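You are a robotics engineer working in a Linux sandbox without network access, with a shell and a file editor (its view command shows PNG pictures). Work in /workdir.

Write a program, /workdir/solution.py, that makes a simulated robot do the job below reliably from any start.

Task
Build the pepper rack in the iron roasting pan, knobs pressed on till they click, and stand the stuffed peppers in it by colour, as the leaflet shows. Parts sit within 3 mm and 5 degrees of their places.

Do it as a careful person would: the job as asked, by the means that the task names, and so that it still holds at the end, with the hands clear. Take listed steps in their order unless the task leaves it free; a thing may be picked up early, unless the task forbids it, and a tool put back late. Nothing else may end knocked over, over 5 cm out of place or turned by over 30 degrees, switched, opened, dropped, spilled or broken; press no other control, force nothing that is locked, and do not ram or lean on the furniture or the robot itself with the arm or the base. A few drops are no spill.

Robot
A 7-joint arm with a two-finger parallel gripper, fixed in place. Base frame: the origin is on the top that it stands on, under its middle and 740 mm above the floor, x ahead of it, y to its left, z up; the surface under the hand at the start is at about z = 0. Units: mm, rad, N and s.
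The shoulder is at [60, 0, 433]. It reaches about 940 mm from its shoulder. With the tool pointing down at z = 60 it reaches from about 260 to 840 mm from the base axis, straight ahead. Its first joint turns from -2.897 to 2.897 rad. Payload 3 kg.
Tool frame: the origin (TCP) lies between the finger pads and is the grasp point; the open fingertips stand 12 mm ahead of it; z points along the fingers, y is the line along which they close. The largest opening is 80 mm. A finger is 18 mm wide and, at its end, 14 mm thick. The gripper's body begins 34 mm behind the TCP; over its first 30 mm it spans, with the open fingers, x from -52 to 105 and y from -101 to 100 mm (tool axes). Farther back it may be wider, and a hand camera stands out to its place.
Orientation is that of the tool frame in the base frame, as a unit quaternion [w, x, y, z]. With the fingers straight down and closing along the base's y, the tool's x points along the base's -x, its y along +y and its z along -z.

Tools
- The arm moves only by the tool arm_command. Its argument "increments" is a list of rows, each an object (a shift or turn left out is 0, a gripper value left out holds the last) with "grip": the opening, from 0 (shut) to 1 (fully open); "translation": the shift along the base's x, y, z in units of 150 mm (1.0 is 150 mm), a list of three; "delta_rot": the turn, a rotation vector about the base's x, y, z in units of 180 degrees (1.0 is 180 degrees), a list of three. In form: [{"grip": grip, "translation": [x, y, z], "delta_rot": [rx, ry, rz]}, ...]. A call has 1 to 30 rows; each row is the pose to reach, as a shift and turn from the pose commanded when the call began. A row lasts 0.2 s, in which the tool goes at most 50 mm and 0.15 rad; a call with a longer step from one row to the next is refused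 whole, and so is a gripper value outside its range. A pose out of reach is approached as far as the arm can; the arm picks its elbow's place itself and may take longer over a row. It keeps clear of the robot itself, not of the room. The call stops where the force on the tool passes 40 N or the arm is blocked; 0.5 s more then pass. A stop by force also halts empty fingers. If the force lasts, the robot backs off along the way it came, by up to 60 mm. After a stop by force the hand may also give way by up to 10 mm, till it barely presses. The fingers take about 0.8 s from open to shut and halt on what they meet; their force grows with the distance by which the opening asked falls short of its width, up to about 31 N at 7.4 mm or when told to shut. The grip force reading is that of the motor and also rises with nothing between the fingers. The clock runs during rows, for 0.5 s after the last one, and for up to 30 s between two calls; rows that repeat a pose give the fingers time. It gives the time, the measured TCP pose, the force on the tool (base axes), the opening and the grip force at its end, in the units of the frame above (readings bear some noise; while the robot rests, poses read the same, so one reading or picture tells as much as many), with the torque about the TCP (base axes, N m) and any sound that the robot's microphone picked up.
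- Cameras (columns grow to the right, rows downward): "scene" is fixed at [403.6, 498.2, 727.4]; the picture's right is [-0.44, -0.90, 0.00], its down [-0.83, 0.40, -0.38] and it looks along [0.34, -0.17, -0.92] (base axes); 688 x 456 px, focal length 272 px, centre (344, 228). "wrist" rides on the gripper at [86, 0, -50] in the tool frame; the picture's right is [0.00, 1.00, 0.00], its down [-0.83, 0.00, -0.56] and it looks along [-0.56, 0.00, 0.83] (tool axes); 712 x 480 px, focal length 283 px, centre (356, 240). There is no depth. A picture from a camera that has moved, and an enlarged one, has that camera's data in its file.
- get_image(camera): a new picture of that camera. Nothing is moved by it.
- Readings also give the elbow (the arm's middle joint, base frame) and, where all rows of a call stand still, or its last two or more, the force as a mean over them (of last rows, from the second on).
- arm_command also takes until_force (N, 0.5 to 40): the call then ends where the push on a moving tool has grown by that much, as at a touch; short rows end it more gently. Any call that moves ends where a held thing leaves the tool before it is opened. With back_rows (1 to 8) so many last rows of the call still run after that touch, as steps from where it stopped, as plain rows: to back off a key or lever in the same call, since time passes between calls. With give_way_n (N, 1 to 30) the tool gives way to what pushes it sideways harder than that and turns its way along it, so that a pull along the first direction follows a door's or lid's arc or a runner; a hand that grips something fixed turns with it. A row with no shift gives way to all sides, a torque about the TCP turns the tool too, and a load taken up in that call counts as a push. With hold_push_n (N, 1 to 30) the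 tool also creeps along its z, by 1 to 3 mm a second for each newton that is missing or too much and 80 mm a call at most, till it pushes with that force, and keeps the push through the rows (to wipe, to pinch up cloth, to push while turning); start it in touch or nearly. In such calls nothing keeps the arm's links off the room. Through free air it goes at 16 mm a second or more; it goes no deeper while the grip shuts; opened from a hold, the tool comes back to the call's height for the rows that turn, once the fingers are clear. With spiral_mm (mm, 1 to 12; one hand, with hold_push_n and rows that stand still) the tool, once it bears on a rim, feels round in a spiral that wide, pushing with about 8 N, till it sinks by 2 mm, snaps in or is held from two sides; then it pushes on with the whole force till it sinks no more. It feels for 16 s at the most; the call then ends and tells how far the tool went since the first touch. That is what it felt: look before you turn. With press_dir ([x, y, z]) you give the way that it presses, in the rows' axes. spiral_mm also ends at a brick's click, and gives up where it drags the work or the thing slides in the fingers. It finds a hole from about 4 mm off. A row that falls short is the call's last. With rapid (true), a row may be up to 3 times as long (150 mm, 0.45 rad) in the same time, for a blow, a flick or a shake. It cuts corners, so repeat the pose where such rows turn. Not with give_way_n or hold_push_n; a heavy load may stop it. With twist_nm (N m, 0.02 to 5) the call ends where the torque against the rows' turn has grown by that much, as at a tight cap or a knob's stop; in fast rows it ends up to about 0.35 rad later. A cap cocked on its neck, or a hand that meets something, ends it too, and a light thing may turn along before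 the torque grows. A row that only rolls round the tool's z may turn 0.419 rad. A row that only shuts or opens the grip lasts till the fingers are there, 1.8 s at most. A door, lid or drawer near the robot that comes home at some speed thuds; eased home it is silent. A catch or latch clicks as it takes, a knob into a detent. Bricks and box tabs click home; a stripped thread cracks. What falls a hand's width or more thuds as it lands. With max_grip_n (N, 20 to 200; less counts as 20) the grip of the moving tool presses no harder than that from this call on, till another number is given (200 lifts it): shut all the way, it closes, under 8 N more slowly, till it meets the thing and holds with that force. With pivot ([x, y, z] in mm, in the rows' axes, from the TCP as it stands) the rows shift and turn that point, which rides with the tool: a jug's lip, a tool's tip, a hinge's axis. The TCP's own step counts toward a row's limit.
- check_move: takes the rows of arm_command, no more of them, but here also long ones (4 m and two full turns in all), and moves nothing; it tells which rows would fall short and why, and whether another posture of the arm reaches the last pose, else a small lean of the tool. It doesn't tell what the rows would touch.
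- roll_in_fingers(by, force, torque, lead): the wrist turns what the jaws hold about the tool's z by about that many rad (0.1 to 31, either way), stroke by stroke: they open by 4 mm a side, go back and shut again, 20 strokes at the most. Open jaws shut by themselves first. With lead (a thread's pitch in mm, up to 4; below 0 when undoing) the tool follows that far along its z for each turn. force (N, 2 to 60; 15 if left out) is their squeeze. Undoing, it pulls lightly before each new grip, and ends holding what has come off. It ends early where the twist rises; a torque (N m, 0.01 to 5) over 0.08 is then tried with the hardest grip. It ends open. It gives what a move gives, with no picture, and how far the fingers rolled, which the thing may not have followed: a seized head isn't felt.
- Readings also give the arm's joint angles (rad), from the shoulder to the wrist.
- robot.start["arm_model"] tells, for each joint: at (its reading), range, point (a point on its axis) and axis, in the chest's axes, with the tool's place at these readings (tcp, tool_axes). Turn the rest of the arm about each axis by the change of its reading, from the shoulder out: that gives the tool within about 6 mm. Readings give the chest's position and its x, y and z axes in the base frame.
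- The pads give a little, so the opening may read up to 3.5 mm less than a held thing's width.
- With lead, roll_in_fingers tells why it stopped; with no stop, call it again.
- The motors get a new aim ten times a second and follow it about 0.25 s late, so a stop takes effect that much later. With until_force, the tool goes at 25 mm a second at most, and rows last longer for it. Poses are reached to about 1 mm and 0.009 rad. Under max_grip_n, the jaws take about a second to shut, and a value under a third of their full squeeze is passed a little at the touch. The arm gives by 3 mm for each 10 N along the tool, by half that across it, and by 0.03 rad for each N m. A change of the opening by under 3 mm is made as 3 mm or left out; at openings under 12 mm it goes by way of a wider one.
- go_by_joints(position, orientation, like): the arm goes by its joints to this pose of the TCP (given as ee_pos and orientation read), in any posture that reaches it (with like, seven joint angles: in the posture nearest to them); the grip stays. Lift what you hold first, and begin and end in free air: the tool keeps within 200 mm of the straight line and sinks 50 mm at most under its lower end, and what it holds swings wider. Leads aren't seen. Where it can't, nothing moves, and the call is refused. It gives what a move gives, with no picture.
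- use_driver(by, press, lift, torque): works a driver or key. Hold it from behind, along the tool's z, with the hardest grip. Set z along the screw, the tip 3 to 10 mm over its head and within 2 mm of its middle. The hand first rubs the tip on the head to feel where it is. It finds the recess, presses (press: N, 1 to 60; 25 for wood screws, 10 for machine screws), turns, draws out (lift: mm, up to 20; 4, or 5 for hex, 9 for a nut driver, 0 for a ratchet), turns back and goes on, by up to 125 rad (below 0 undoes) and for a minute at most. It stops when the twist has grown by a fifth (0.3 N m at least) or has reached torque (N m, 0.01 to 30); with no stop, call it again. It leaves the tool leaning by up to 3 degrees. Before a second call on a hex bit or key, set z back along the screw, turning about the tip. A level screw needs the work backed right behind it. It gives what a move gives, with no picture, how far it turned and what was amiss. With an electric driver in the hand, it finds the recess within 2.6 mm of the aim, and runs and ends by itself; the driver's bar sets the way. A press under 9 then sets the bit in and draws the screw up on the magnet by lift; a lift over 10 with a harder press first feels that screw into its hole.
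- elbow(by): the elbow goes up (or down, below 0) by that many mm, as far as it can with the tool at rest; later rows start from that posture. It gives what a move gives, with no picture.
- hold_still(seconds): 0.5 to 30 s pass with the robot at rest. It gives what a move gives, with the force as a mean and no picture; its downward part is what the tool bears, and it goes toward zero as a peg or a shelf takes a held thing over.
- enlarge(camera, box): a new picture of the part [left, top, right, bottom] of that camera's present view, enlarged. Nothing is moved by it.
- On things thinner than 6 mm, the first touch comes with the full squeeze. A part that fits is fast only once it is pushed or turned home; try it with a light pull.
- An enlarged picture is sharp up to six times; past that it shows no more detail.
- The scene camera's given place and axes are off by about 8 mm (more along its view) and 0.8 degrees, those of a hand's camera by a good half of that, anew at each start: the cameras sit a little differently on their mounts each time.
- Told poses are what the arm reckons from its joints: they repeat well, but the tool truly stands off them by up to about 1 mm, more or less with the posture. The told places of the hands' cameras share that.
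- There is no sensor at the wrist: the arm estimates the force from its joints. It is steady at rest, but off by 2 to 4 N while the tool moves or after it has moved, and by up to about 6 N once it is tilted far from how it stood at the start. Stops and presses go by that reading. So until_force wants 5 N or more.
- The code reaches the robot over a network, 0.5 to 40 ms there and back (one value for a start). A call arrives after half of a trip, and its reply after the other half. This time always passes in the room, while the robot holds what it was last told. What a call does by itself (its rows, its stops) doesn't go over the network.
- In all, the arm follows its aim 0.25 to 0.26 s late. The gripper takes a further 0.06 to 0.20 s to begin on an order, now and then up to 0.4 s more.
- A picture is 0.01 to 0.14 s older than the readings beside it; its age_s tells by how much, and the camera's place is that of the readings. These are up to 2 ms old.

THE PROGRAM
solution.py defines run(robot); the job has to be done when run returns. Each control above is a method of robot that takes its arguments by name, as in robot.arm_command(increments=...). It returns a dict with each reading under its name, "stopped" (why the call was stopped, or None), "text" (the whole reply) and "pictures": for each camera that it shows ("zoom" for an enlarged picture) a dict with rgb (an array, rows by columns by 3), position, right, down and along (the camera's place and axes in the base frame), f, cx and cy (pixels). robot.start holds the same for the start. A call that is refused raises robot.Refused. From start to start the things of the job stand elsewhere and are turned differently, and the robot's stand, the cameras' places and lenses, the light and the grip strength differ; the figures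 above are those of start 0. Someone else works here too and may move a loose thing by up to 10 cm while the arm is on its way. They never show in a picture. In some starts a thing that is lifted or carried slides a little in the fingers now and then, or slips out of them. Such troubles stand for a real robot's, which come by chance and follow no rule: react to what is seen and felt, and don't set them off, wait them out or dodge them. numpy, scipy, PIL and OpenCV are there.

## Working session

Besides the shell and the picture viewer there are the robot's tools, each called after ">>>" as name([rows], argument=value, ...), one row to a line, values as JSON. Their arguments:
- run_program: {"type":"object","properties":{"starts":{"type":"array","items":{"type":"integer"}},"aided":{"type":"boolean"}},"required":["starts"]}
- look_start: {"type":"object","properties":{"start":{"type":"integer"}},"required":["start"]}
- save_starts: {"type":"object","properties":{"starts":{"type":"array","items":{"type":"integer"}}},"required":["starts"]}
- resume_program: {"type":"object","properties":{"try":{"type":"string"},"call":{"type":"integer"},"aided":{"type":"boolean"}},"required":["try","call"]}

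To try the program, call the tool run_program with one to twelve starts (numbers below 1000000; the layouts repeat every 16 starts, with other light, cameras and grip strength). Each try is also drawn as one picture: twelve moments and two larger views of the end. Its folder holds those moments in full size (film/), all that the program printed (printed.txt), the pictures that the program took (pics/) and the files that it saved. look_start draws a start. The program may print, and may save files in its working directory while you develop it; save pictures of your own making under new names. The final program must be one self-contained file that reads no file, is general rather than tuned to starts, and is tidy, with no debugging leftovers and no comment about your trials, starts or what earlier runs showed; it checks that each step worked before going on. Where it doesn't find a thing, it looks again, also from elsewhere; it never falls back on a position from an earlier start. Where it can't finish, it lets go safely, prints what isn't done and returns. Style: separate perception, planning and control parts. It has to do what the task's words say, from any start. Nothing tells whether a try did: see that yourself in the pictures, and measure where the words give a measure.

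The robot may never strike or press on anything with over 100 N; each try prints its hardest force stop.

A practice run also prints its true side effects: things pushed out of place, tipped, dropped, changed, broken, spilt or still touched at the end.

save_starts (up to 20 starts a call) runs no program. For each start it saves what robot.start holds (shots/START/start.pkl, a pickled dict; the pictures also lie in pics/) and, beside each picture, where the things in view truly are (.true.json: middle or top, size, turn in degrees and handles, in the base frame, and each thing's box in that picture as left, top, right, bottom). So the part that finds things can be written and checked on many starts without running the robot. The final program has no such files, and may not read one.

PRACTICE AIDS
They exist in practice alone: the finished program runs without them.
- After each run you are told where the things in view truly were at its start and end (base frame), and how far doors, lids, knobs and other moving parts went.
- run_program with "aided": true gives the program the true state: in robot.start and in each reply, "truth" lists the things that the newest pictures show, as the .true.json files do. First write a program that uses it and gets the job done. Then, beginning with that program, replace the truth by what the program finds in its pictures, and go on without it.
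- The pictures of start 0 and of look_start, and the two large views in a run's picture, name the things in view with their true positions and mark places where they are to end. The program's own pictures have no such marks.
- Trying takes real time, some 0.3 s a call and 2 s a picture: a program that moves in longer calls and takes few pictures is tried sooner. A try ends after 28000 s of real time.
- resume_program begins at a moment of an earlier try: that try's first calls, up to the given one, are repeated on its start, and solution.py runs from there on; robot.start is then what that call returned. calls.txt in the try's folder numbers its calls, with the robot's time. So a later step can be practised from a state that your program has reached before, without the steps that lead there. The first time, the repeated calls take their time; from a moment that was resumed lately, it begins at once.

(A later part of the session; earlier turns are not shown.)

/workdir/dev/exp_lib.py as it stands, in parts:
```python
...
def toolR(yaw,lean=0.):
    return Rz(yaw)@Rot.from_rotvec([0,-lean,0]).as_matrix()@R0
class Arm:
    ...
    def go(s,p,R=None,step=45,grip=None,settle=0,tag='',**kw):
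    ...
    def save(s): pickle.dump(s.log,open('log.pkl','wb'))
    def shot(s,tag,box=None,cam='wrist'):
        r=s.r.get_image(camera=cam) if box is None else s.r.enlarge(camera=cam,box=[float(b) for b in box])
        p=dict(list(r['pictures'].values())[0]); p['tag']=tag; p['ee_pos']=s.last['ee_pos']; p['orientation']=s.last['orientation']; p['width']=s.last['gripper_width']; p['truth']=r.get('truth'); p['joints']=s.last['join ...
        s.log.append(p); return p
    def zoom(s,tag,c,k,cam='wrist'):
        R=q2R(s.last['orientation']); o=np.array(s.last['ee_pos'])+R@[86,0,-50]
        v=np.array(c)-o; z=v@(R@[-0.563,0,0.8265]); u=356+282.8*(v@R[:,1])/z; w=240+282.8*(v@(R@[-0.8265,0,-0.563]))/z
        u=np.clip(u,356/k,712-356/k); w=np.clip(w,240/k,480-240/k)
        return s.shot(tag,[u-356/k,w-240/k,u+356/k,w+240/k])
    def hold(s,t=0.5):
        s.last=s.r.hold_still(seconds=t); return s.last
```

View /workdir/m0.png

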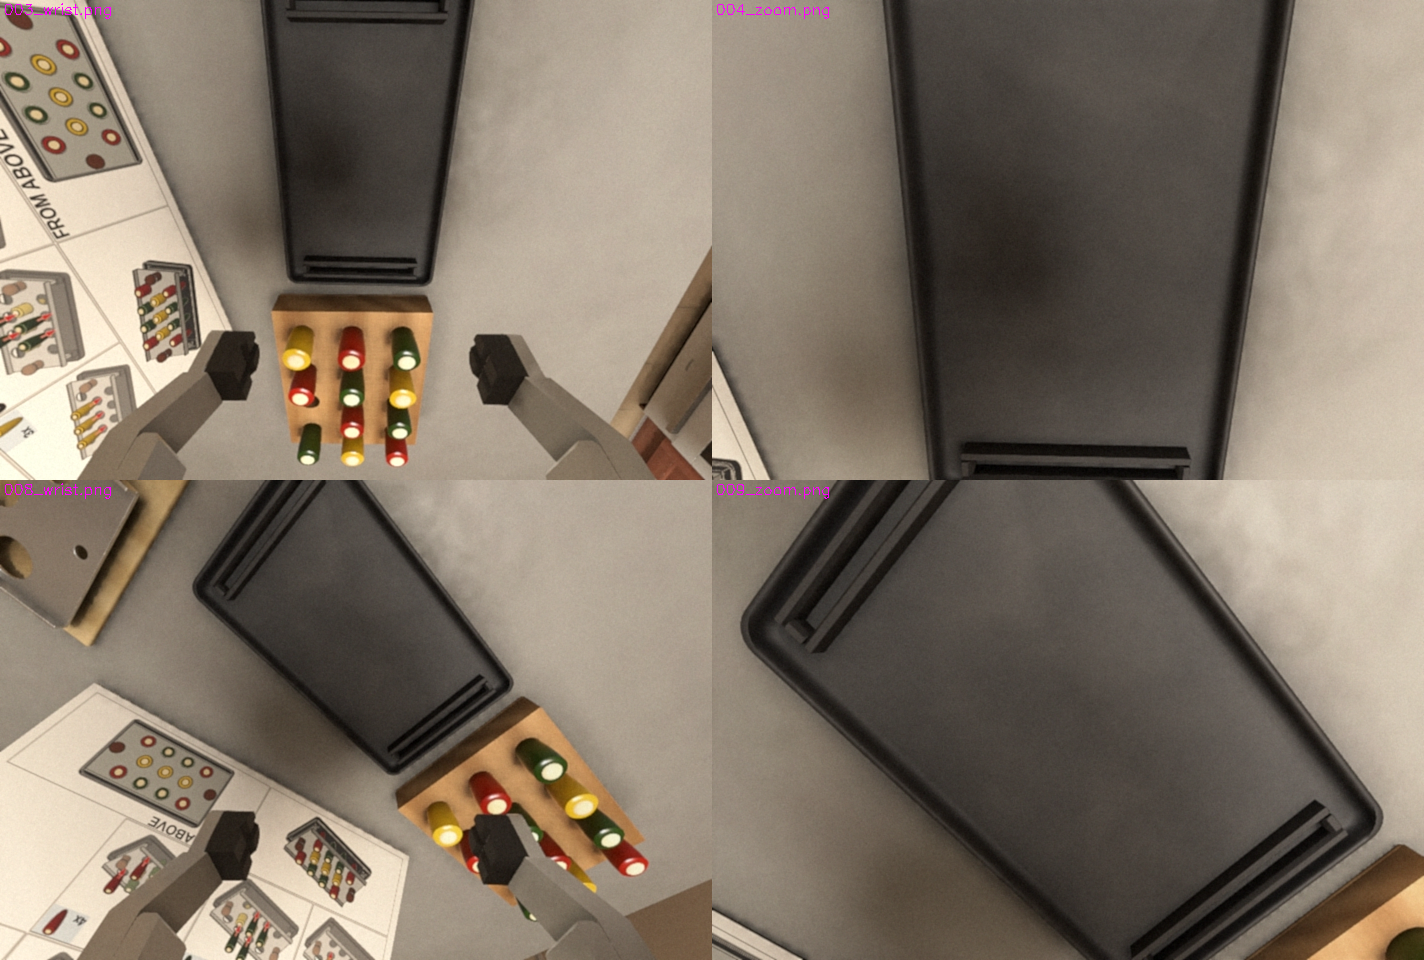

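View /workdir/m1.png

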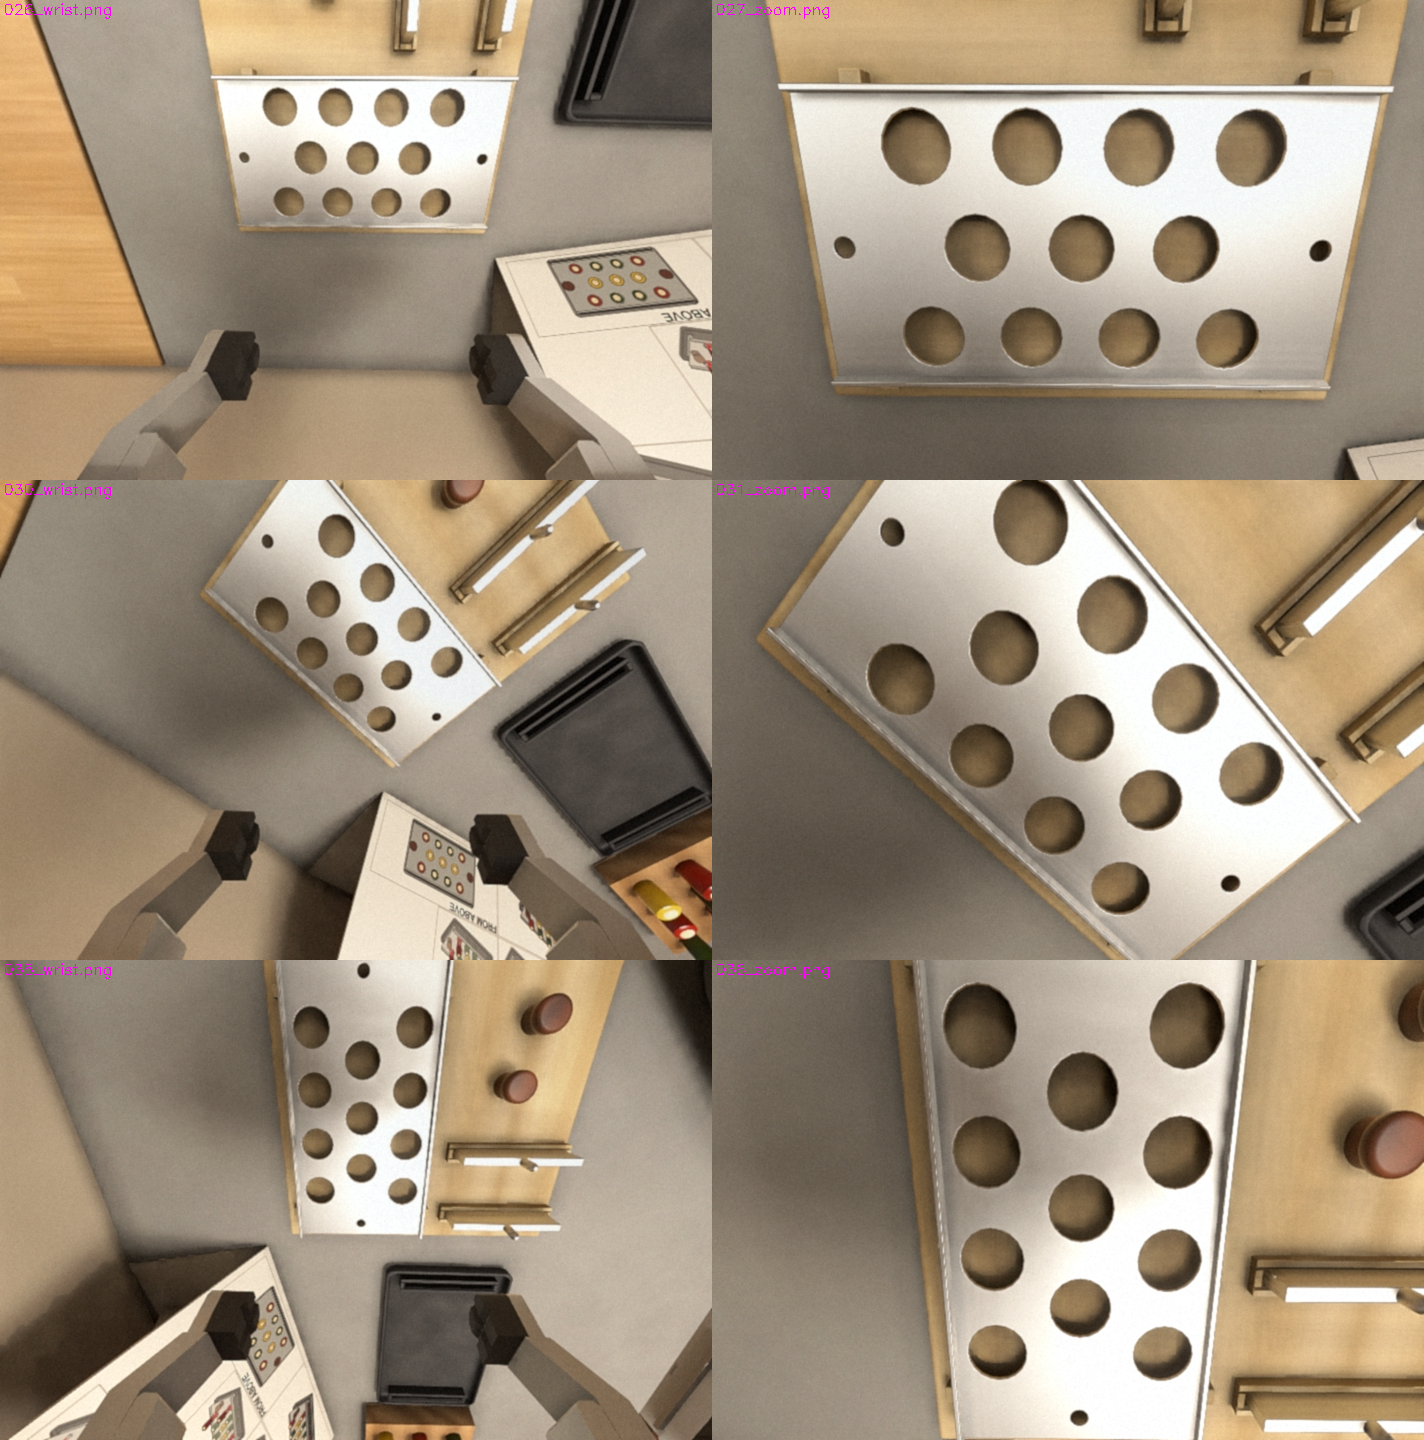

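View /workdir/m2.png

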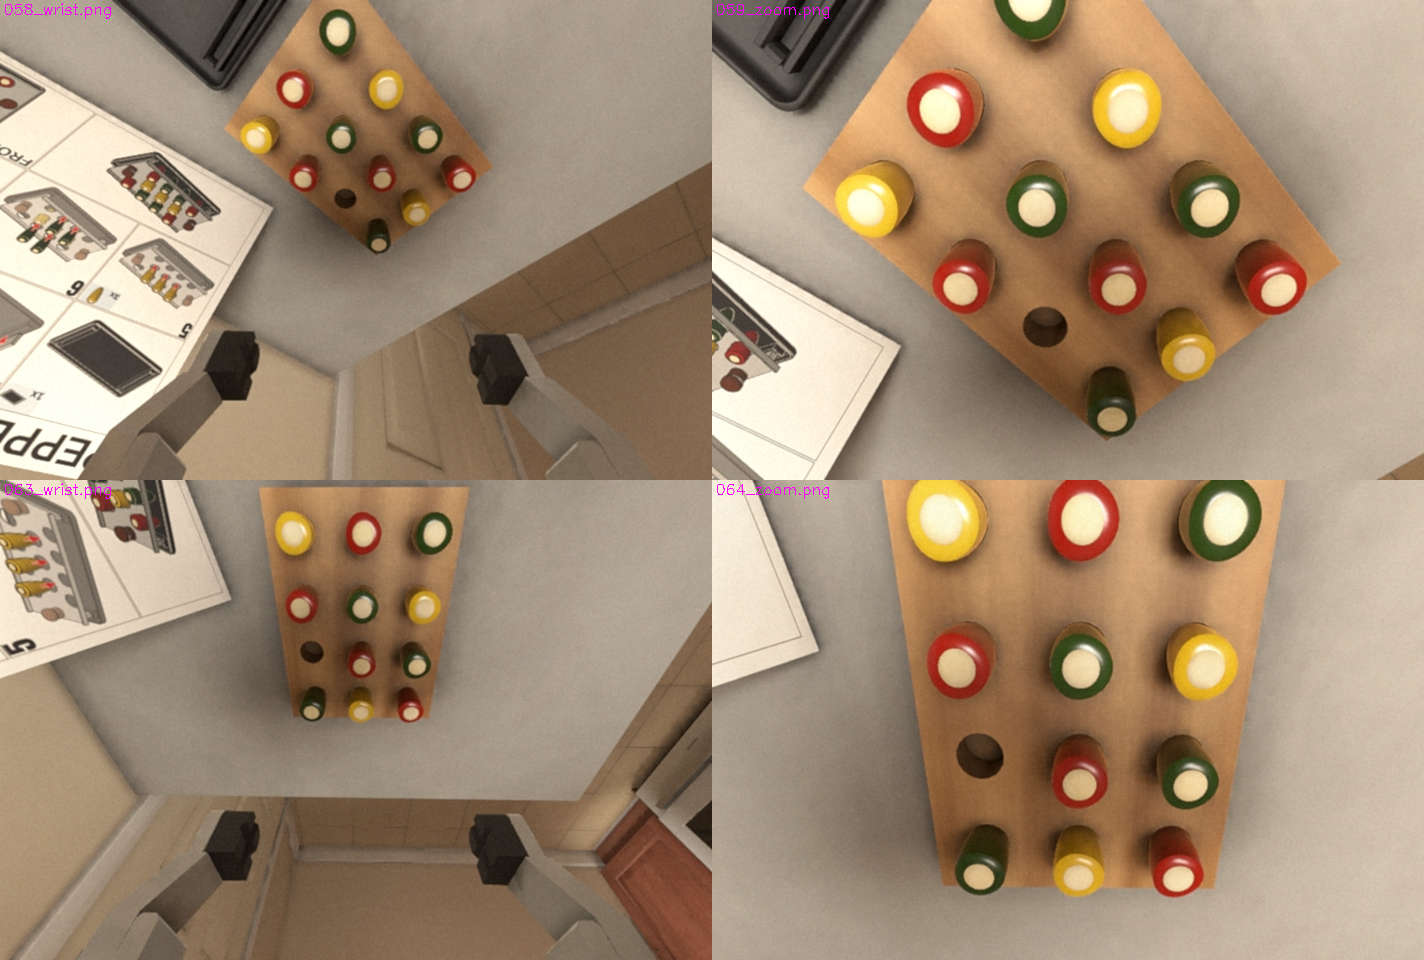

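```bash
cd /workdir; cat > dev/meas.py <<'E'
import numpy as np, cv2, pickle
from scipy.spatial.transform import Rotation as Rot
from scipy.optimize import least_squares
from scipy import ndimage as ndi
def q2R(q): return Rot.from_quat([q[1],q[2],q[3],q[0]]).as_matrix()
def Rz(a): return Rot.from_rotvec([0,0,a]).as_matrix()
def cam(p,cal=np.zeros(6)):
    R=np.array([p['right'],p['down'],p['along']]).T
    u,_,vt=np.linalg.svd(R); R=u@vt
    return np.array(p['position'])+R@cal[:3], R@Rot.from_rotvec(cal[3:6]).as_matrix()
def proj(p,X,cal=np.zeros(6)):
    o,R=cam(p,cal); c=(np.asarray(X,float)-o)@R
    return np.stack([p['cx']+p['f']*c[...,0]/c[...,2],p['cy']+p['f']*c[...,1]/c[...,2]],-1)
def back(p,uv,z,cal=np.zeros(6)):
    o,R=cam(p,cal); uv=np.asarray(uv,float)
    d=np.stack([(uv[...,0]-p['cx'])/p['f'],(uv[...,1]-p['cy'])/p['f'],np.ones(uv.shape[:-1])],-1)@R.T
    return o+d*((z-o[2])/d[...,2])[...,None]
def bird(p,c,yaw,z,hx,hy,res,cal=np.zeros(6)):
    xs=np.arange(-hx,hx,res); ys=np.arange(hy,-hy,-res)
    X,Y=np.meshgrid(xs,ys); P=np.stack([X,Y,0*X],-1)@Rz(yaw).T+[c[0],c[1],z]
    uv=proj(p,P,cal).astype(np.float32)-0.5
    return cv2.remap(p['rgb'],uv[...,0],uv[...,1],cv2.INTER_CUBIC)
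E
python3 - <<'E'
import sys; sys.path.insert(0,'dev')
from meas import *
L=pickle.load(open('runs/004_start0/log.pkl','rb'))
for p in L:
    R=q2R(p['orientation']); o,Rc=cam(p)
    print(p['tag'],np.round(R.T@(o-p['ee_pos']),1),np.round(Rot.from_matrix(R.T@Rc).as_rotvec(),4),p['f'],p['cx'],p['cy'],p['position'],p['along'])
# blobs for plate holes
for p in L:
    if p['tag']!='platez': continue
    b=bird(p,[393,-153],np.radians(-135),25,140,80,0.25)
    hsv=cv2.cvtColor(b,cv2.COLOR_RGB2HSV)
    m=(cv2.GaussianBlur(hsv[...,1],(0,0),2)>70).astype(np.uint8)
    n,lab,st,ce=cv2.connectedComponentsWithStats(m)
    print([(round(c[0]*.25-140,1),round(80-c[1]*.25,1),round(2*np.sqrt(s[4]/np.pi)*.25,1)) for s,c in zip(st,ce) if 500<s[4]<20000 and abs(s[2]-s[3])<15])
E
```

```text
pan [ 87.    0.1 -50.7] [-0.4669 -0.4687  1.5212] 282.8 356.0 240.0 [516.4 127.1 278.9] [ 0.2933  0.2873 -0.9119]
panz [ 87.    0.1 -50.7] [-0.4669 -0.4687  1.5212] 565.7 355.6 411.4 [516.4 127.1 278.9] [ 0.2933  0.2873 -0.9119]
pan [ 86.7  -0.2 -50.7] [-0.4667 -0.4682  1.5193] 282.8 356.0 240.0 [505.9 153.5 278.3] [ 0.4119 -0.0035 -0.9112]
panz [ 86.7  -0.2 -50.7] [-0.4667 -0.4682  1.5193] 565.7 356.0 411.8 [505.9 153.5 278.3] [ 0.4119 -0.0035 -0.9112]
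pan [ 86.3  -0.7 -50.6] [-0.4686 -0.4671  1.5194] 282.8 356.0 240.0 [516.6 178.5 278.8] [ 0.2935 -0.2908 -0.9106]
panz [ 86.3  -0.7 -50.6] [-0.4686 -0.4671  1.5194] 565.7 356.6 412.4 [516.6 178.5 278.8] [ 0.2935 -0.2908 -0.9106]
pan [ 85.6  -0.5 -50.9] [-0.4674 -0.4677  1.5183] 282.8 356.0 240.0 [549.3 188.4 278.9] [-0.0686 -0.4049 -0.9118]
panz [ 85.6  -0.5 -50.9] [-0.4674 -0.4677  1.5183] 565.7 359.6 411.2 [549.3 188.4 278.9] [-0.0686 -0.4049 -0.9118]
plate [ 85.7  -0.1 -50.8] [-0.4678 -0.4679  1.5183] 282.8 356.0 240.0 [ 398.7 -117.4  300.9] [-0.0685 -0.4053 -0.9116]
platez [ 85.7  -0.1 -50.8] [-0.4678 -0.4678  1.5183] 565.7 357.4 411.0 [ 398.7 -117.4  300.9] [-0.0685 -0.4052 -0.9117]
plate [ 86.3  -0.5 -50.9] [-0.4675 -0.468   1.5201] 282.8 356.0 240.0 [ 366.9 -128.3  300.8] [ 0.292  -0.2887 -0.9119]
platez [ 86.3  -0.5 -50.9] [-0.4675 -0.468   1.5201] 565.7 356.2 412.4 [ 366.9 -128.3  300.8] [ 0.292  -0.2887 -0.9119]
plate [ 86.9  -0.5 -50.5] [-0.4684 -0.4695  1.5203] 282.8 356.0 240.0 [ 356.3 -153.8  300.7] [ 0.4081  0.0016 -0.9129]
platez [ 86.9  -0.5 -50.5] [-0.4684 -0.4695  1.5203] 565.7 357.4 409.6 [ 356.3 -153.8  300.7] [ 0.4081  0.0016 -0.9129]
plate [ 87.   -0.1 -50.5] [-0.4672 -0.4694  1.5177] 282.8 356.0 240.0 [ 366.7 -178.8  300.3] [ 0.2911  0.2893 -0.912 ]
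platez [ 87.   -0.1 -50.5] [-0.4672 -0.4694  1.5177] 565.7 357.2 411.2 [ 366.7 -178.8  300.3] [ 0.2911  0.2893 -0.912 ]
leg [ 86.8   0.5 -51.1] [-0.4651 -0.4671  1.5209] 282.8 356.0 240.0 [ 276.1 -119.1  293.4] [ 0.4377  0.434  -0.7875]
legz [ 86.8   0.5 -51.1] [-0.4651 -0.4671  1.5209] 707.1 234.8 397.2 [ 276.1 -119.1  293.4] [ 0.4377  0.434  -0.7875]
leg [ 86.8   0.2 -50.7] [-0.4658 -0.4695  1.5206] 282.8 356.0 240.0 [ 275.4 -117.7  293.1] [ 0.4414  0.4304 -0.7874]
legz [ 86.8   0.2 -50.7] [-0.4658 -0.4695  1.5206] 707.1 237.2 398.0 [ 275.4 -117.7  293.1] [ 0.4414  0.4304 -0.7874]
leg [ 87.    0.1 -50.5] [-0.4673 -0.4685  1.5211] 282.8 356.0 240.0 [ 274.8 -117.3  293. ] [ 0.4464  0.4267 -0.7865]
legz [ 87.    0.1 -50.5] [-0.4673 -0.4685  1.5211] 707.1 235.0 399.7 [ 274.8 -117.3  293. ] [ 0.4464  0.4267 -0.7865]
pep [ 86.3  -0.8 -50.5] [-0.4692 -0.4686  1.5192] 282.8 356.0 240.0 [682.2 398.3 337.7] [ 0.4003 -0.3998 -0.8246]
pepz [ 86.3  -0.8 -50.5] [-0.4692 -0.4686  1.5192] 565.7 355.0 411.2 [682.2 398.3 337.7] [ 0.4003 -0.3998 -0.8246]
pep [ 86.6  -0.4 -50.6] [-0.4682 -0.4675  1.5195] 282.8 356.0 240.0 [657.4 339.2 337.4] [ 0.5641 -0.0051 -0.8257]
pepz [ 86.6  -0.4 -50.6] [-0.4682 -0.4675  1.5195] 565.7 354.4 409.8 [657.4 339.2 337.4] [ 0.5641 -0.0051 -0.8257]
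pep [ 86.9   0.1 -51.1] [-0.4658 -0.468   1.52  ] 282.8 356.0 240.0 [682.3 279.1 337.4] [ 0.4008  0.3975 -0.8254]
pepz [ 86.9   0.1 -51.1] [-0.4658 -0.468   1.52  ] 565.7 356.2 411.8 [682.3 279.1 337.4] [ 0.4008  0.3975 -0.8254]
pep [ 86.9   0.5 -50.9] [-0.4644 -0.4685  1.5194] 282.8 356.0 240.0 [741.6 255.  337.3] [ 0.0039  0.561  -0.8278]
pepz [ 86.9   0.5 -50.9] [-0.4644 -0.4686  1.5194] 565.7 357.6 412.2 [741.6 255.  337.3] [ 0.0039  0.561  -0.8278]
[(np.float64(-74.7), np.float64(51.3), np.float64(30.7)), (np.float64(-25.0), np.float64(51.0), np.float64(30.4)), (np.float64(24.4), np.float64(50.7), np.float64(30.5)), (np.float64(73.5), np.float64(50.5), np.float64(30.4)), (np.float64(-49.9), np.float64(7.6), np.float64(30.0)), (np.float64(-0.5), np.float64(7.3), np.float64(30.1)), (np.float64(48.7), np.float64(7.1), np.float64(30.1)), (np.float64(-113.5), np.float64(7.7), np.float64(9.5)), (np.float64(111.6), np.float64(6.8), np.float64(8.8)), (np.float64(-74.1), np.float64(-35.5), np.float64(28.6)), (np.float64(-25.2), np.float64(-36.1), np.float64(29.6)), (np.float64(24.0), np.float64(-36.3), np.float64(29.9)), (np.float64(73.0), np.float64(-36.3), np.float64(29.8))]
[(np.float64(-80.2), np.float64(47.6), np.float64(30.5)), (np.float64(-30.5), np.float64(47.3), np.float64(30.4)), (np.float64(18.9), np.float64(46.9), np.float64(30.5)), (np.float64(68.0), np.float64(46.5), np.float64(30.4)), (np.float64(-55.4), np.float64(3.9), np.float64(30.2)), (np.float64(-5.9), np.float64(3.6), np.float64(30.1)), (np.float64(43.3), np.float64(3.3), np.float64(30.1)), (np.float64(-119.3), np.float64(4.1), np.float64(9.4)), (np.float64(106.0), np.float64(3.0), np.float64(9.1)), (np.float64(-80.5), np.float64(-39.6), np.float64(29.8)), (np.float64(-30.7), np.float64(-39.8), np.float64(29.7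)), (np.float64(18.7), np.float64(-39.9), np.float64(29.9)), (np.float64(67.7), np.float64(-40.1), np.float64(30.0))]
[(np.float64(-80.2), np.float64(41.9), np.float64(30.4)), (np.float64(-30.6), np.float64(41.7), np.float64(30.7)), (np.float64(18.6), np.float64(41.4), np.float64(30.8)), (np.float64(67.7), np.float64(41.1), np.float64(30.6)), (np.float64(-55.7), np.float64(-1.5), np.float64(30.1)), (np.float64(-6.2), np.float64(-1.7), np.float64(30.3)), (np.float64(43.1), np.float64(-1.9), np.float64(30.3)), (np.float64(-119.4), np.float64(-1.4), np.float64(9.1)), (np.float64(106.0), np.float64(-2.3), np.float64(9.4)), (np.float64(-81.0), np.float64(-45.1), np.float64(29.7)), (np.float64(-31.1), np.float64(-45.1), np.float64(29.6)), (np.float64(18.4), np.float64(-45.3), np.float64(29.8)), (np.float64(67.7), np.float64(-45.4), np.float64(30.1))]
[(np.float64(22.0), np.float64(37.4), np.float64(30.8)), (np.float64(-76.5), np.float64(37.7), np.float64(30.0)), (np.float64(-27.3), np.float64(37.6), np.float64(30.3)), (np.float64(71.1), np.float64(37.2), np.float64(30.7)), (np.float64(-52.3), np.float64(-5.6), np.float64(29.7)), (np.float64(-2.8), np.float64(-5.8), np.float64(30.3)), (np.float64(46.4), np.float64(-6.1), np.float64(30.6)), (np.float64(-115.5), np.float64(-5.6), np.float64(8.7)), (np.float64(21.6), np.float64(-49.5), np.float64(30.4)), (np.float64(-77.4), np.float64(-49.2), np.float64(29.3)), (np.float64(-27.8), np.float64(-49.3), np.float64(29.6)), (np.float64(71.0), np.float64(-49.7), np.float64(30.5))]
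```

```bash
cd /workdir; cat >> dev/meas.py <<'E'
MOUNT_R=Rot.from_rotvec([-0.4676,-0.4682,1.5196]).as_matrix()
def edge_points(p,X,T,cal,reach,pol=None,ch=None,sig=0.8):
    """find edges near projected model points; returns uv found, normals, strength"""
    uv=proj(p,X,cal); t=proj(p,X+0.1*T,cal)-uv; t/=np.linalg.norm(t,axis=1,keepdims=True)+1e-12
    n=np.stack([-t[:,1],t[:,0]],1)
    s=np.arange(-reach-1,reach+1.01,0.25)
    if '_img' not in p: p['_img']=cv2.GaussianBlur(p['rgb'].astype(np.float32),(0,0),sig)
    prof=0
    for k in (-1,0,1):
        q=(uv[:,None]+s[None,:,None]*n[:,None]+k*t[:,None]-0.5).astype(np.float32)
        prof=prof+cv2.remap(p['_img'],q[...,0],q[...,1],cv2.INTER_CUBIC,borderMode=cv2.BORDER_REPLICATE)/3
    g=(prof[:,4:]-prof[:,:-4]); s=s[2:-2]
    g=np.linalg.norm(g,axis=2) if ch is None else g@ch
    i=np.clip(g.argmax(1),1,len(s)-2); r=np.arange(len(X))
    a,b,c=g[r,i-1],g[r,i],g[r,i+1]
    off=s[i]+0.25*np.clip(0.5*(a-c)/np.minimum(a-2*b+c,-1e-6),-1,1)
    h,w=p['rgb'].shape[:2]
    ok=(uv[:,0]>4)&(uv[:,0]<w-4)&(uv[:,1]>4)&(uv[:,1]<h-4)&(i>1)&(i<len(s)-2)&(b>4)
    return uv+off[:,None]*n,n,b,ok
E
cat > dev/m1.py <<'E'
import sys; sys.path.insert(0,'dev')
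from meas import *
L=pickle.load(open(sys.argv[1],'rb'))
V=[p for p in L if p['tag'].startswith('plate')]
H=np.array([(x,y) for y in(-1,1) for x in(-1.5,-.5,.5,1.5)]+[(-1,0),(0,0),(1,0)])
ang=np.arange(40)*2*np.pi/40; C=np.stack([np.cos(ang),np.sin(ang),0*ang],1); T=np.stack([-np.sin(ang),np.cos(ang),0*ang],1)
def model(x):
    px,py,yaw,z,pitch,row,rad,pinx,pinr,th=x[6:16]
    cs=np.r_[H*[pitch,row],[[pinx,0],[-pinx,0]]]; rs=np.r_[[rad]*11,pinr,pinr]
    P=np.concatenate([np.r_[c,0]+r*C for c,r in zip(cs,rs)])@Rz(yaw).T+[px,py,z]
    return P,np.tile(T,(13,1))@Rz(yaw).T,np.tile(C,(13,1))@Rz(yaw).T
t=[t for t in V[0]['truth'] if 'plate' in t['name']][0]
x=np.r_[np.zeros(6),t['centre'][:2],np.radians(t['yaw']),25,50,44,15.4,114,4.8,2,0,0]
# coarse from blobs
obs=[]
for p in V:
    b=bird(p,x[6:8],x[8],25,140,80,0.25); hsv=cv2.cvtColor(b,cv2.COLOR_RGB2HSV)
    m=(cv2.GaussianBlur(hsv[...,1],(0,0),2)>70).astype(np.uint8)
    n,lab,st,ce=cv2.connectedComponentsWithStats(m)
    for s,c in zip(st,ce):
        if 9000<s[4]<14000 and abs(s[2]-s[3])<15:
            q=np.array([c[0]*.25-140,80-c[1]*.25]); k=np.linalg.norm(H*[50,44]-q,axis=1).argmin()
            obs.append((p,proj(p,Rz(x[8])@np.r_[q,0]+[x[6],x[7],25]),k))
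def f(y): return np.r_[np.concatenate([proj(p,Rz(y[8])@np.r_[H[k]*[50,44],0]+[y[6],y[7],25],y[:6])-uv for p,uv,k in obs]),y[:3]/5,y[3:6]/0.01]
x[:9]=least_squares(f,x[:9]).x; print(np.round(x,4))
for reach in (4,2.5,2.5):
    P,Tt,N=model(x); M=[]
    for p in V:
        uv,n,b,ok=edge_points(p,P,Tt,x[:6],reach)
        o,_=cam(p,x[:6]); d=P-o; far=np.maximum(0,(d*N).sum(1)/-d[:,2])
        M.append((p,uv[ok],n[ok],ok,far[ok]))
    def f(y):
        P,Tt,N=model(y); out=[]
        for p,uv,n,ok,far in M:
            Q=P[ok].copy(); Q[:,2]-=y[15]*(far>0)
            q=proj(p,Q,y[:6]); e=(q-[p['cx'],p['cy']])/p['f']; q=[p['cx'],p['cy']]+p['f']*e*(1+y[16]*(e**2).sum(1,keepdims=True)+y[17])
            out.append(((q-uv)*n).sum(1))
        return np.r_[np.concatenate(out),(y[9]-25)*float(sys.argv[2]),y[17]*1e5]
    r=least_squares(f,x,loss='soft_l1',f_scale=0.3,x_scale='jac'); x=r.x
    print(np.round(x,4),np.degrees(x[8]),np.median(abs(r.fun)))
k=0
for p,uv,n,ok,far in M:
    e=r.fun[k:k+len(uv)]; k+=len(uv); P,Tt,N=model(x)
    A=(N[ok]@Rz(x[8]))[:,:2]; sc=np.linalg.norm(P.mean(0)-p['position'])/p['f']
    print(p['tag'],len(uv),np.round(np.median(abs(e)),3),np.round(np.linalg.lstsq(np.c_[A,np.ones(len(A))],np.clip(e,-1,1)*sc,rcond=None)[0],3))
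np.save(sys.argv[1]+'.cal.npy',x[:6])
E
python3 dev/m1.py runs/004_start0/log.pkl 100
```

```text
[-2.576000e+00 -1.381100e+00 -4.921600e+00  1.800000e-03 -1.220000e-02
 -5.600000e-03  3.929579e+02 -1.535636e+02 -2.359300e+00  2.500000e+01
  5.000000e+01  4.400000e+01  1.540000e+01  1.140000e+02  4.800000e+00
  2.000000e+00  0.000000e+00  0.000000e+00]
[-7.031500e+00  6.831900e+00 -3.532000e+01 -2.200000e-03  3.330000e-02
 -1.144000e-01  3.929888e+02 -1.534640e+02 -2.240900e+00  2.500000e+01
  5.559900e+01  4.894200e+01  1.736420e+01  1.270295e+02  5.593300e+00
  7.943000e-01 -3.000000e-04  0.000000e+00] -128.39479502258936 0.20562533887892273
[-6.799900e+00  5.997200e+00 -3.280370e+01 -2.400000e-03  3.150000e-02
 -1.106000e-01  3.929878e+02 -1.534678e+02 -2.245200e+00  2.500000e+01
  5.512510e+01  4.852510e+01  1.721420e+01  1.259489e+02  5.533600e+00
  7.463000e-01 -3.000000e-04  0.000000e+00] -128.63831305709277 0.2076051296331285
[-6.819500e+00  6.424500e+00 -3.420720e+01 -2.400000e-03  3.160000e-02
 -1.110000e-01  3.929882e+02 -1.534662e+02 -2.244700e+00  2.500000e+01
  5.538650e+01  4.875410e+01  1.729730e+01  1.265421e+02  5.562800e+00
  7.592000e-01 -2.000000e-04  0.000000e+00] -128.61176001283818 0.20590237405771183
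plate 520 0.233 [-0.027 -0.009  0.21 ]
platez 498 0.18 [-0.029 -0.012 -0.081]
plate 520 0.204 [0.03  0.059 0.212]
platez 520 0.175 [ 0.036  0.035 -0.081]
plate 520 0.235 [-0.06  0.02  0.23]
platez 513 0.184 [-0.018  0.022 -0.046]
plate 512 0.27 [ 0.002 -0.033  0.27 ]
platez 480 0.173 [ 0.034 -0.014 -0.042]
```

```bash
cd /workdir; cat dev/exp_lib.py > solution.py; cat >> solution.py <<'E'
def run(robot):
    a=Arm(robot)
    def view(tag,c,yaw,lean,dist,k=(2,),ax=(-0.3,0,0.954)):
        R=toolR(yaw,lean)
        cam=np.array(c)-dist*(R@np.array(ax))
        p=cam-R@np.array([86,0,-50])
        r=a.go(p,R,settle=2,tag=tag); a.hold(); a.shot(tag)
        for kk in k: a.zoom(tag+'z',c,kk)
    d=np.radians
    sc=robot.start['pictures']['scene']
    def szoom(tag,c,k):
        v=np.array(c)-sc['position']; z=v@sc['along']; u=sc['cx']+sc['f']*(v@sc['right'])/z; w=sc['cy']+sc['f']*(v@sc['down'])/z
        u=np.clip(u,344/k,688-344/k); w=np.clip(w,228/k,456-228/k)
        a.shot(tag,[u-344/k,w-228/k,u+344/k,w+228/k],'scene')
    for yaw in (0,90,-60):
        a.go([480,0,260],toolR(d(yaw)),settle=2); szoom('grip',[480,0,320],2.5)
    a.go([450,0,200],toolR(0),settle=2)
    for yaw,lean,dist in ((45,-20,300),(45,10,200),(0,0,250),(-45,-10,200),(-45,15,220),(-90,-20,260)):
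        view('pan',[531,133,10],d(yaw),d(lean),dist,(2,))
    view('slot',[531-88,133-74,10],d(-50),d(-15),170,(2,))
    view('slot',[531-88,133-74,10],d(40),d(-15),170,(2,))
    view('slot',[531+88,133+74,10],d(40),d(10),150,(2,),(-0.56,0,0.83))
    for yaw,lean,dist in ((45,-25,300),(0,-25,220),(-45,-25,220),(-45,-5,300),(-100,-20,200),(-135,-10,280)):
        view('plate',[393,-153,22],d(yaw),d(lean),dist,(2,))
    for yaw,lean,dist in ((-135,-15,200),(-135,10,200),(-90,-25,200),(-45,-25,200),(45,-25,200),(45,-45,200)):
        view('leg',[336,3,50],d(yaw),d(lean),dist,(3,))
        a.zoom('knob',[304,-76,30],5)
    a.save()
E
```

```text
(no output)
```

>>> run_program(starts=[4], aided=true)

```text
start 4: the program ran to its end; ended at 81 s after 97 calls; force stops 0; side effects: none; picture: runs/005_start4/film.png
truly, at the start (base frame, mm): iron roasting pan middle [531.0, 133.0, 10.0], turned -140.0 degrees; rack leg middle [361.0, 28.0, 38.0], turned -135.0 degrees; rack leg middle [312.0, -22.0, 38.0], turned -135.0 degrees; holed plate middle [393.0, -153.0, 29.0], turned -135.0 degrees; stuffed pepper middle [763.0, 438.0, 40.0], turned -135.0 degrees; stuffed pepper middle [763.0, 358.0, 40.0], turned -135.0 degrees; stuffed pepper middle [684.0, 279.0, 40.0], turned -135.0 degrees; stuffed pepper middle [763.0, 279.0, 40.0], turned -135.0 degrees; stuffed pepper middle [723.0, 398.0, 40.0], turned -135.0 degrees; stuffed pepper middle [644.0, 319.0, 40.0], turned -135.0 degrees; stuffed pepper middle [842.0, 358.0, 40.0], turned -135.0 degrees; stuffed pepper middle [723.0, 319.0, 40.0], turned -135.0 degrees; stuffed pepper middle [684.0, 358.0, 40.0], turned -135.0 degrees; stuffed pepper middle [803.0, 398.0, 40.0], turned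 -135.0 degrees; stuffed pepper middle [723.0, 240.0, 40.0], turned -135.0 degrees; wooden knob middle [304.0, -76.0, 24.0], turned 85.0 degrees
truly, at the end (base frame, mm): iron roasting pan middle [531.0, 133.0, 10.0], turned -140.0 degrees; rack leg middle [361.0, 28.0, 38.0], turned -135.0 degrees; rack leg middle [312.0, -22.0, 38.0], turned -135.0 degrees; holed plate middle [393.0, -153.0, 29.0], turned -135.0 degrees; stuffed pepper middle [763.0, 438.0, 40.0], turned -135.0 degrees; stuffed pepper middle [763.0, 358.0, 40.0], turned -135.0 degrees; stuffed pepper middle [684.0, 279.0, 40.0], turned -135.0 degrees; stuffed pepper middle [763.0, 279.0, 40.0], turned -135.0 degrees; stuffed pepper middle [723.0, 398.0, 40.0], turned -135.0 degrees; stuffed pepper middle [644.0, 319.0, 40.0], turned -135.0 degrees; stuffed pepper middle [842.0, 358.0, 40.0], turned -135.0 degrees; stuffed pepper middle [723.0, 319.0, 40.0], turned -135.0 degrees; stuffed pepper middle [684.0, 358.0, 40.0], turned -135.0 degrees; stuffed pepper middle [803.0, 398.0, 40.0], turned -135.0 degrees; stuffed pepper middle [723.0, 240.0, 40.0], turned -135.0 degrees; wooden knob middle [304.0, -76.0, 24.0], turned 85.0 degrees
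0.4, 1.6, -0.3] w 80.0 0.0 t 26.6 stop None wall 0.9
pan want [531.   57.7 193.4] got [531.8, 58.3, 193.1] rot err [-0.0039  0.0047 -0.002 ] F [-0.8, 0.1, -1.3] w 80.0 0.0 t 30.2 stop None wall 1.1
slot want [483.4  10.9 109.3] got [484.1, 10.9, 109.1] rot err [ 0.003   0.0025 -0.0005] F [0.4, -0.5, -0.4] w 80.0 0.1 t 33.4 stop None wall 1.0
slot want [491.1  99.4 109.3] got [491.2, 99.7, 109.4] rot err [-0.0039 -0.0029  0.0002] F [-0.4, 0.0, 1.7] w 80.0 0.0 t 37.7 stop None wall 2.1
slot want [610.6 200.   83.7] got [610.8, 199.9, 83.7] rot err [-0.0052 -0.0021  0.0001] F [-2.0, 0.1, -0.5] w 80.0 0.0 t 40.5 stop None wall 1.1
plate want [461.  -85.  237.8] got [461.4, -84.8, 237.5] rot err [ 0.002  -0.0012 -0.0013] F [-1.3, 1.4, 1.4] w 80.0 0.1 t 44.1 stop None wall 1.2
plate want [ 478.7 -153.   158.4] got [478.9, -152.8, 157.9] rot err [-0.0024 -0.0007 -0.0015] F [-1.1, 2.4, 1.5] w 80.0 0.0 t 47.3 stop None wall 1.1
plate want [ 453.6 -213.6  158.4] got [453.8, -214.1, 158.0] rot err [ 0.0016 -0.0027  0.0005] F [1.6, -0.6, -0.2] w 80.0 0.1 t 50.5 stop None wall 1.2
plate want [ 404.7 -164.7  257.6] got [404.5, -164.5, 257.4] rot err [-0.0033  0.0007  0.0007] F [-0.8, -1.3, -1.0] w 80.0 0.1 t 53.1 stop None wall 0.8
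plate want [ 380.4 -224.5  145.4] got [380.6, -224.2, 145.2] rot err [0.0019 0.0015 0.0024] F [1.2, -0.1, -0.6] w 80.0 0.0 t 56.6 stop None wall 1.2
plate want [ 364.9 -181.1  235.5] got [365.4, -180.6, 235.5] rot err [-0.0022 -0.002   0.0015] F [0.2, -0.8, -2.3] w 80.0 0.1 t 59.6 stop None wall 0.9
SHORT ['row 3 (row 3: joint 4 at its end (1 is at the shoulder); short by 9.0 mm and 0.0 rad)']
leg want [292.5 -40.5 179.3] got [315.0, -82.3, 195.6] rot err [-0.019   0.0154 -0.0027] F [0.7, -0.5, 0.6] w 80.0 0.1 t 63.3 stop None wall 1.2
leg want [335.2   2.2 193.2] got [335.7, 2.4, 192.9] rot err [0.0025 0.0065 0.0012] F [-1.0, 0.2, 0.4] w 80.0 0.1 t 65.9 stop None wall 1.0
leg want [336.  -80.1 166.6] got [336.2, -80.2, 167.2] rot err [-0.0044 -0.0001  0.0072] F [1.0, 0.2, -1.2] w 80.0 0.0 t 69.5 stop None wall 1.4
leg want [394.7 -55.7 166.6] got [394.8, -56.1, 165.9] rot err [-0.0019  0.003   0.0038] F [-0.9, -0.1, -0.2] w 80.0 0.2 t 72.7 stop None wall 1.2
leg want [394.7  61.7 166.6] got [394.8, 61.8, 166.9] rot err [-0.0017 -0.0044  0.0062] F [-0.6, 1.7, 1.1] w 80.0 0.1 t 77.1 stop None wall 1.6
leg want [419.4  86.4 131.2] got [419.6, 86.3, 130.8] rot err [-0.0041 -0.0043  0.0058] F [-0.7, 2.1, 2.7] w 80.0 0.1 t 79.7 stop None wall 0.8
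```

```bash
cd /workdir; cat > dev/show.py <<'E'
import sys,pickle,cv2,numpy as np
L=pickle.load(open(sys.argv[1],'rb')); out=sys.argv[2]; cols=int(sys.argv[3])
sel=[]
for a in sys.argv[4:]:
    if a.isdigit(): sel.append(int(a))
    else: sel+=[i for i,p in enumerate(L) if p['tag']==a]
ims=[]
for i in sel:
    im=cv2.resize(L[i]['rgb'][:,:,::-1].copy(),(712,480)); cv2.putText(im,f"{i} {L[i]['tag']}",(3,14),0,0.5,(255,0,255),1); ims.append(im)
while len(ims)%cols: ims.append(np.zeros_like(ims[0]))
cv2.imwrite(out,np.vstack([np.hstack(ims[i:i+cols]) for i in range(0,len(ims),cols)]))
E
L=runs/005_start4/log.pkl; python3 dev/show.py $L m0.png 2 grip slotz; python3 dev/show.py $L m1.png 2 legz;  python3 dev/show.py $L m2.png 3 knob; python3 dev/m1.py $L 0.01
```

```text
[-1.346800e+00 -9.573000e-01  2.772900e+00 -4.900000e-03  9.000000e-04
 -1.400000e-03  3.922336e+02 -1.538693e+02 -2.359200e+00  2.500000e+01
  5.000000e+01  4.400000e+01  1.540000e+01  1.140000e+02  4.800000e+00
  2.000000e+00  0.000000e+00  0.000000e+00]
[-1.219500e+00 -1.533000e+00  4.796800e+00 -4.600000e-03  2.500000e-03
 -8.200000e-03  3.922688e+02 -1.538692e+02 -2.352100e+00  2.430490e+01
  4.965690e+01  4.371620e+01  1.549860e+01  1.134311e+02  4.900400e+00
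  1.602000e-01  2.700000e-03  0.000000e+00] -134.7625860549772 0.30346067315745456
[-1.230700e+00 -1.523600e+00  4.766100e+00 -4.600000e-03  2.500000e-03
 -8.100000e-03  3.922664e+02 -1.538688e+02 -2.352200e+00  2.428930e+01
  4.966530e+01  4.372300e+01  1.549830e+01  1.134425e+02  4.896900e+00
  1.249000e-01  2.500000e-03  0.000000e+00] -134.76856700305973 0.29860869304110105
[-1.219100e+00 -1.533800e+00  4.775200e+00 -4.600000e-03  2.400000e-03
 -8.000000e-03  3.922653e+02 -1.538676e+02 -2.352300e+00  2.429970e+01
  4.966370e+01  4.371920e+01  1.549880e+01  1.134362e+02  4.897900e+00
  1.328000e-01  2.400000e-03  0.000000e+00] -134.77770582231943 0.3018676652033713
plate 520 0.376 [ 0.082 -0.23   0.372]
platez 480 0.293 [ 0.048 -0.207  0.029]
plate 511 0.248 [-0.128  0.029  0.191]
platez 442 0.374 [-0.153  0.069 -0.113]
plate 520 0.253 [ 0.122 -0.066  0.206]
platez 520 0.44 [ 0.124 -0.007 -0.139]
plate 520 0.265 [0.222 0.172 0.323]
platez 520 0.297 [0.195 0.126 0.004]
plate 458 0.269 [-0.074 -0.026  0.166]
platez 377 0.391 [-0.067 -0.013 -0.135]
plate 495 0.311 [-0.137  0.039  0.29 ]
platez 480 0.212 [-0.133  0.072 -0.04 ]
```

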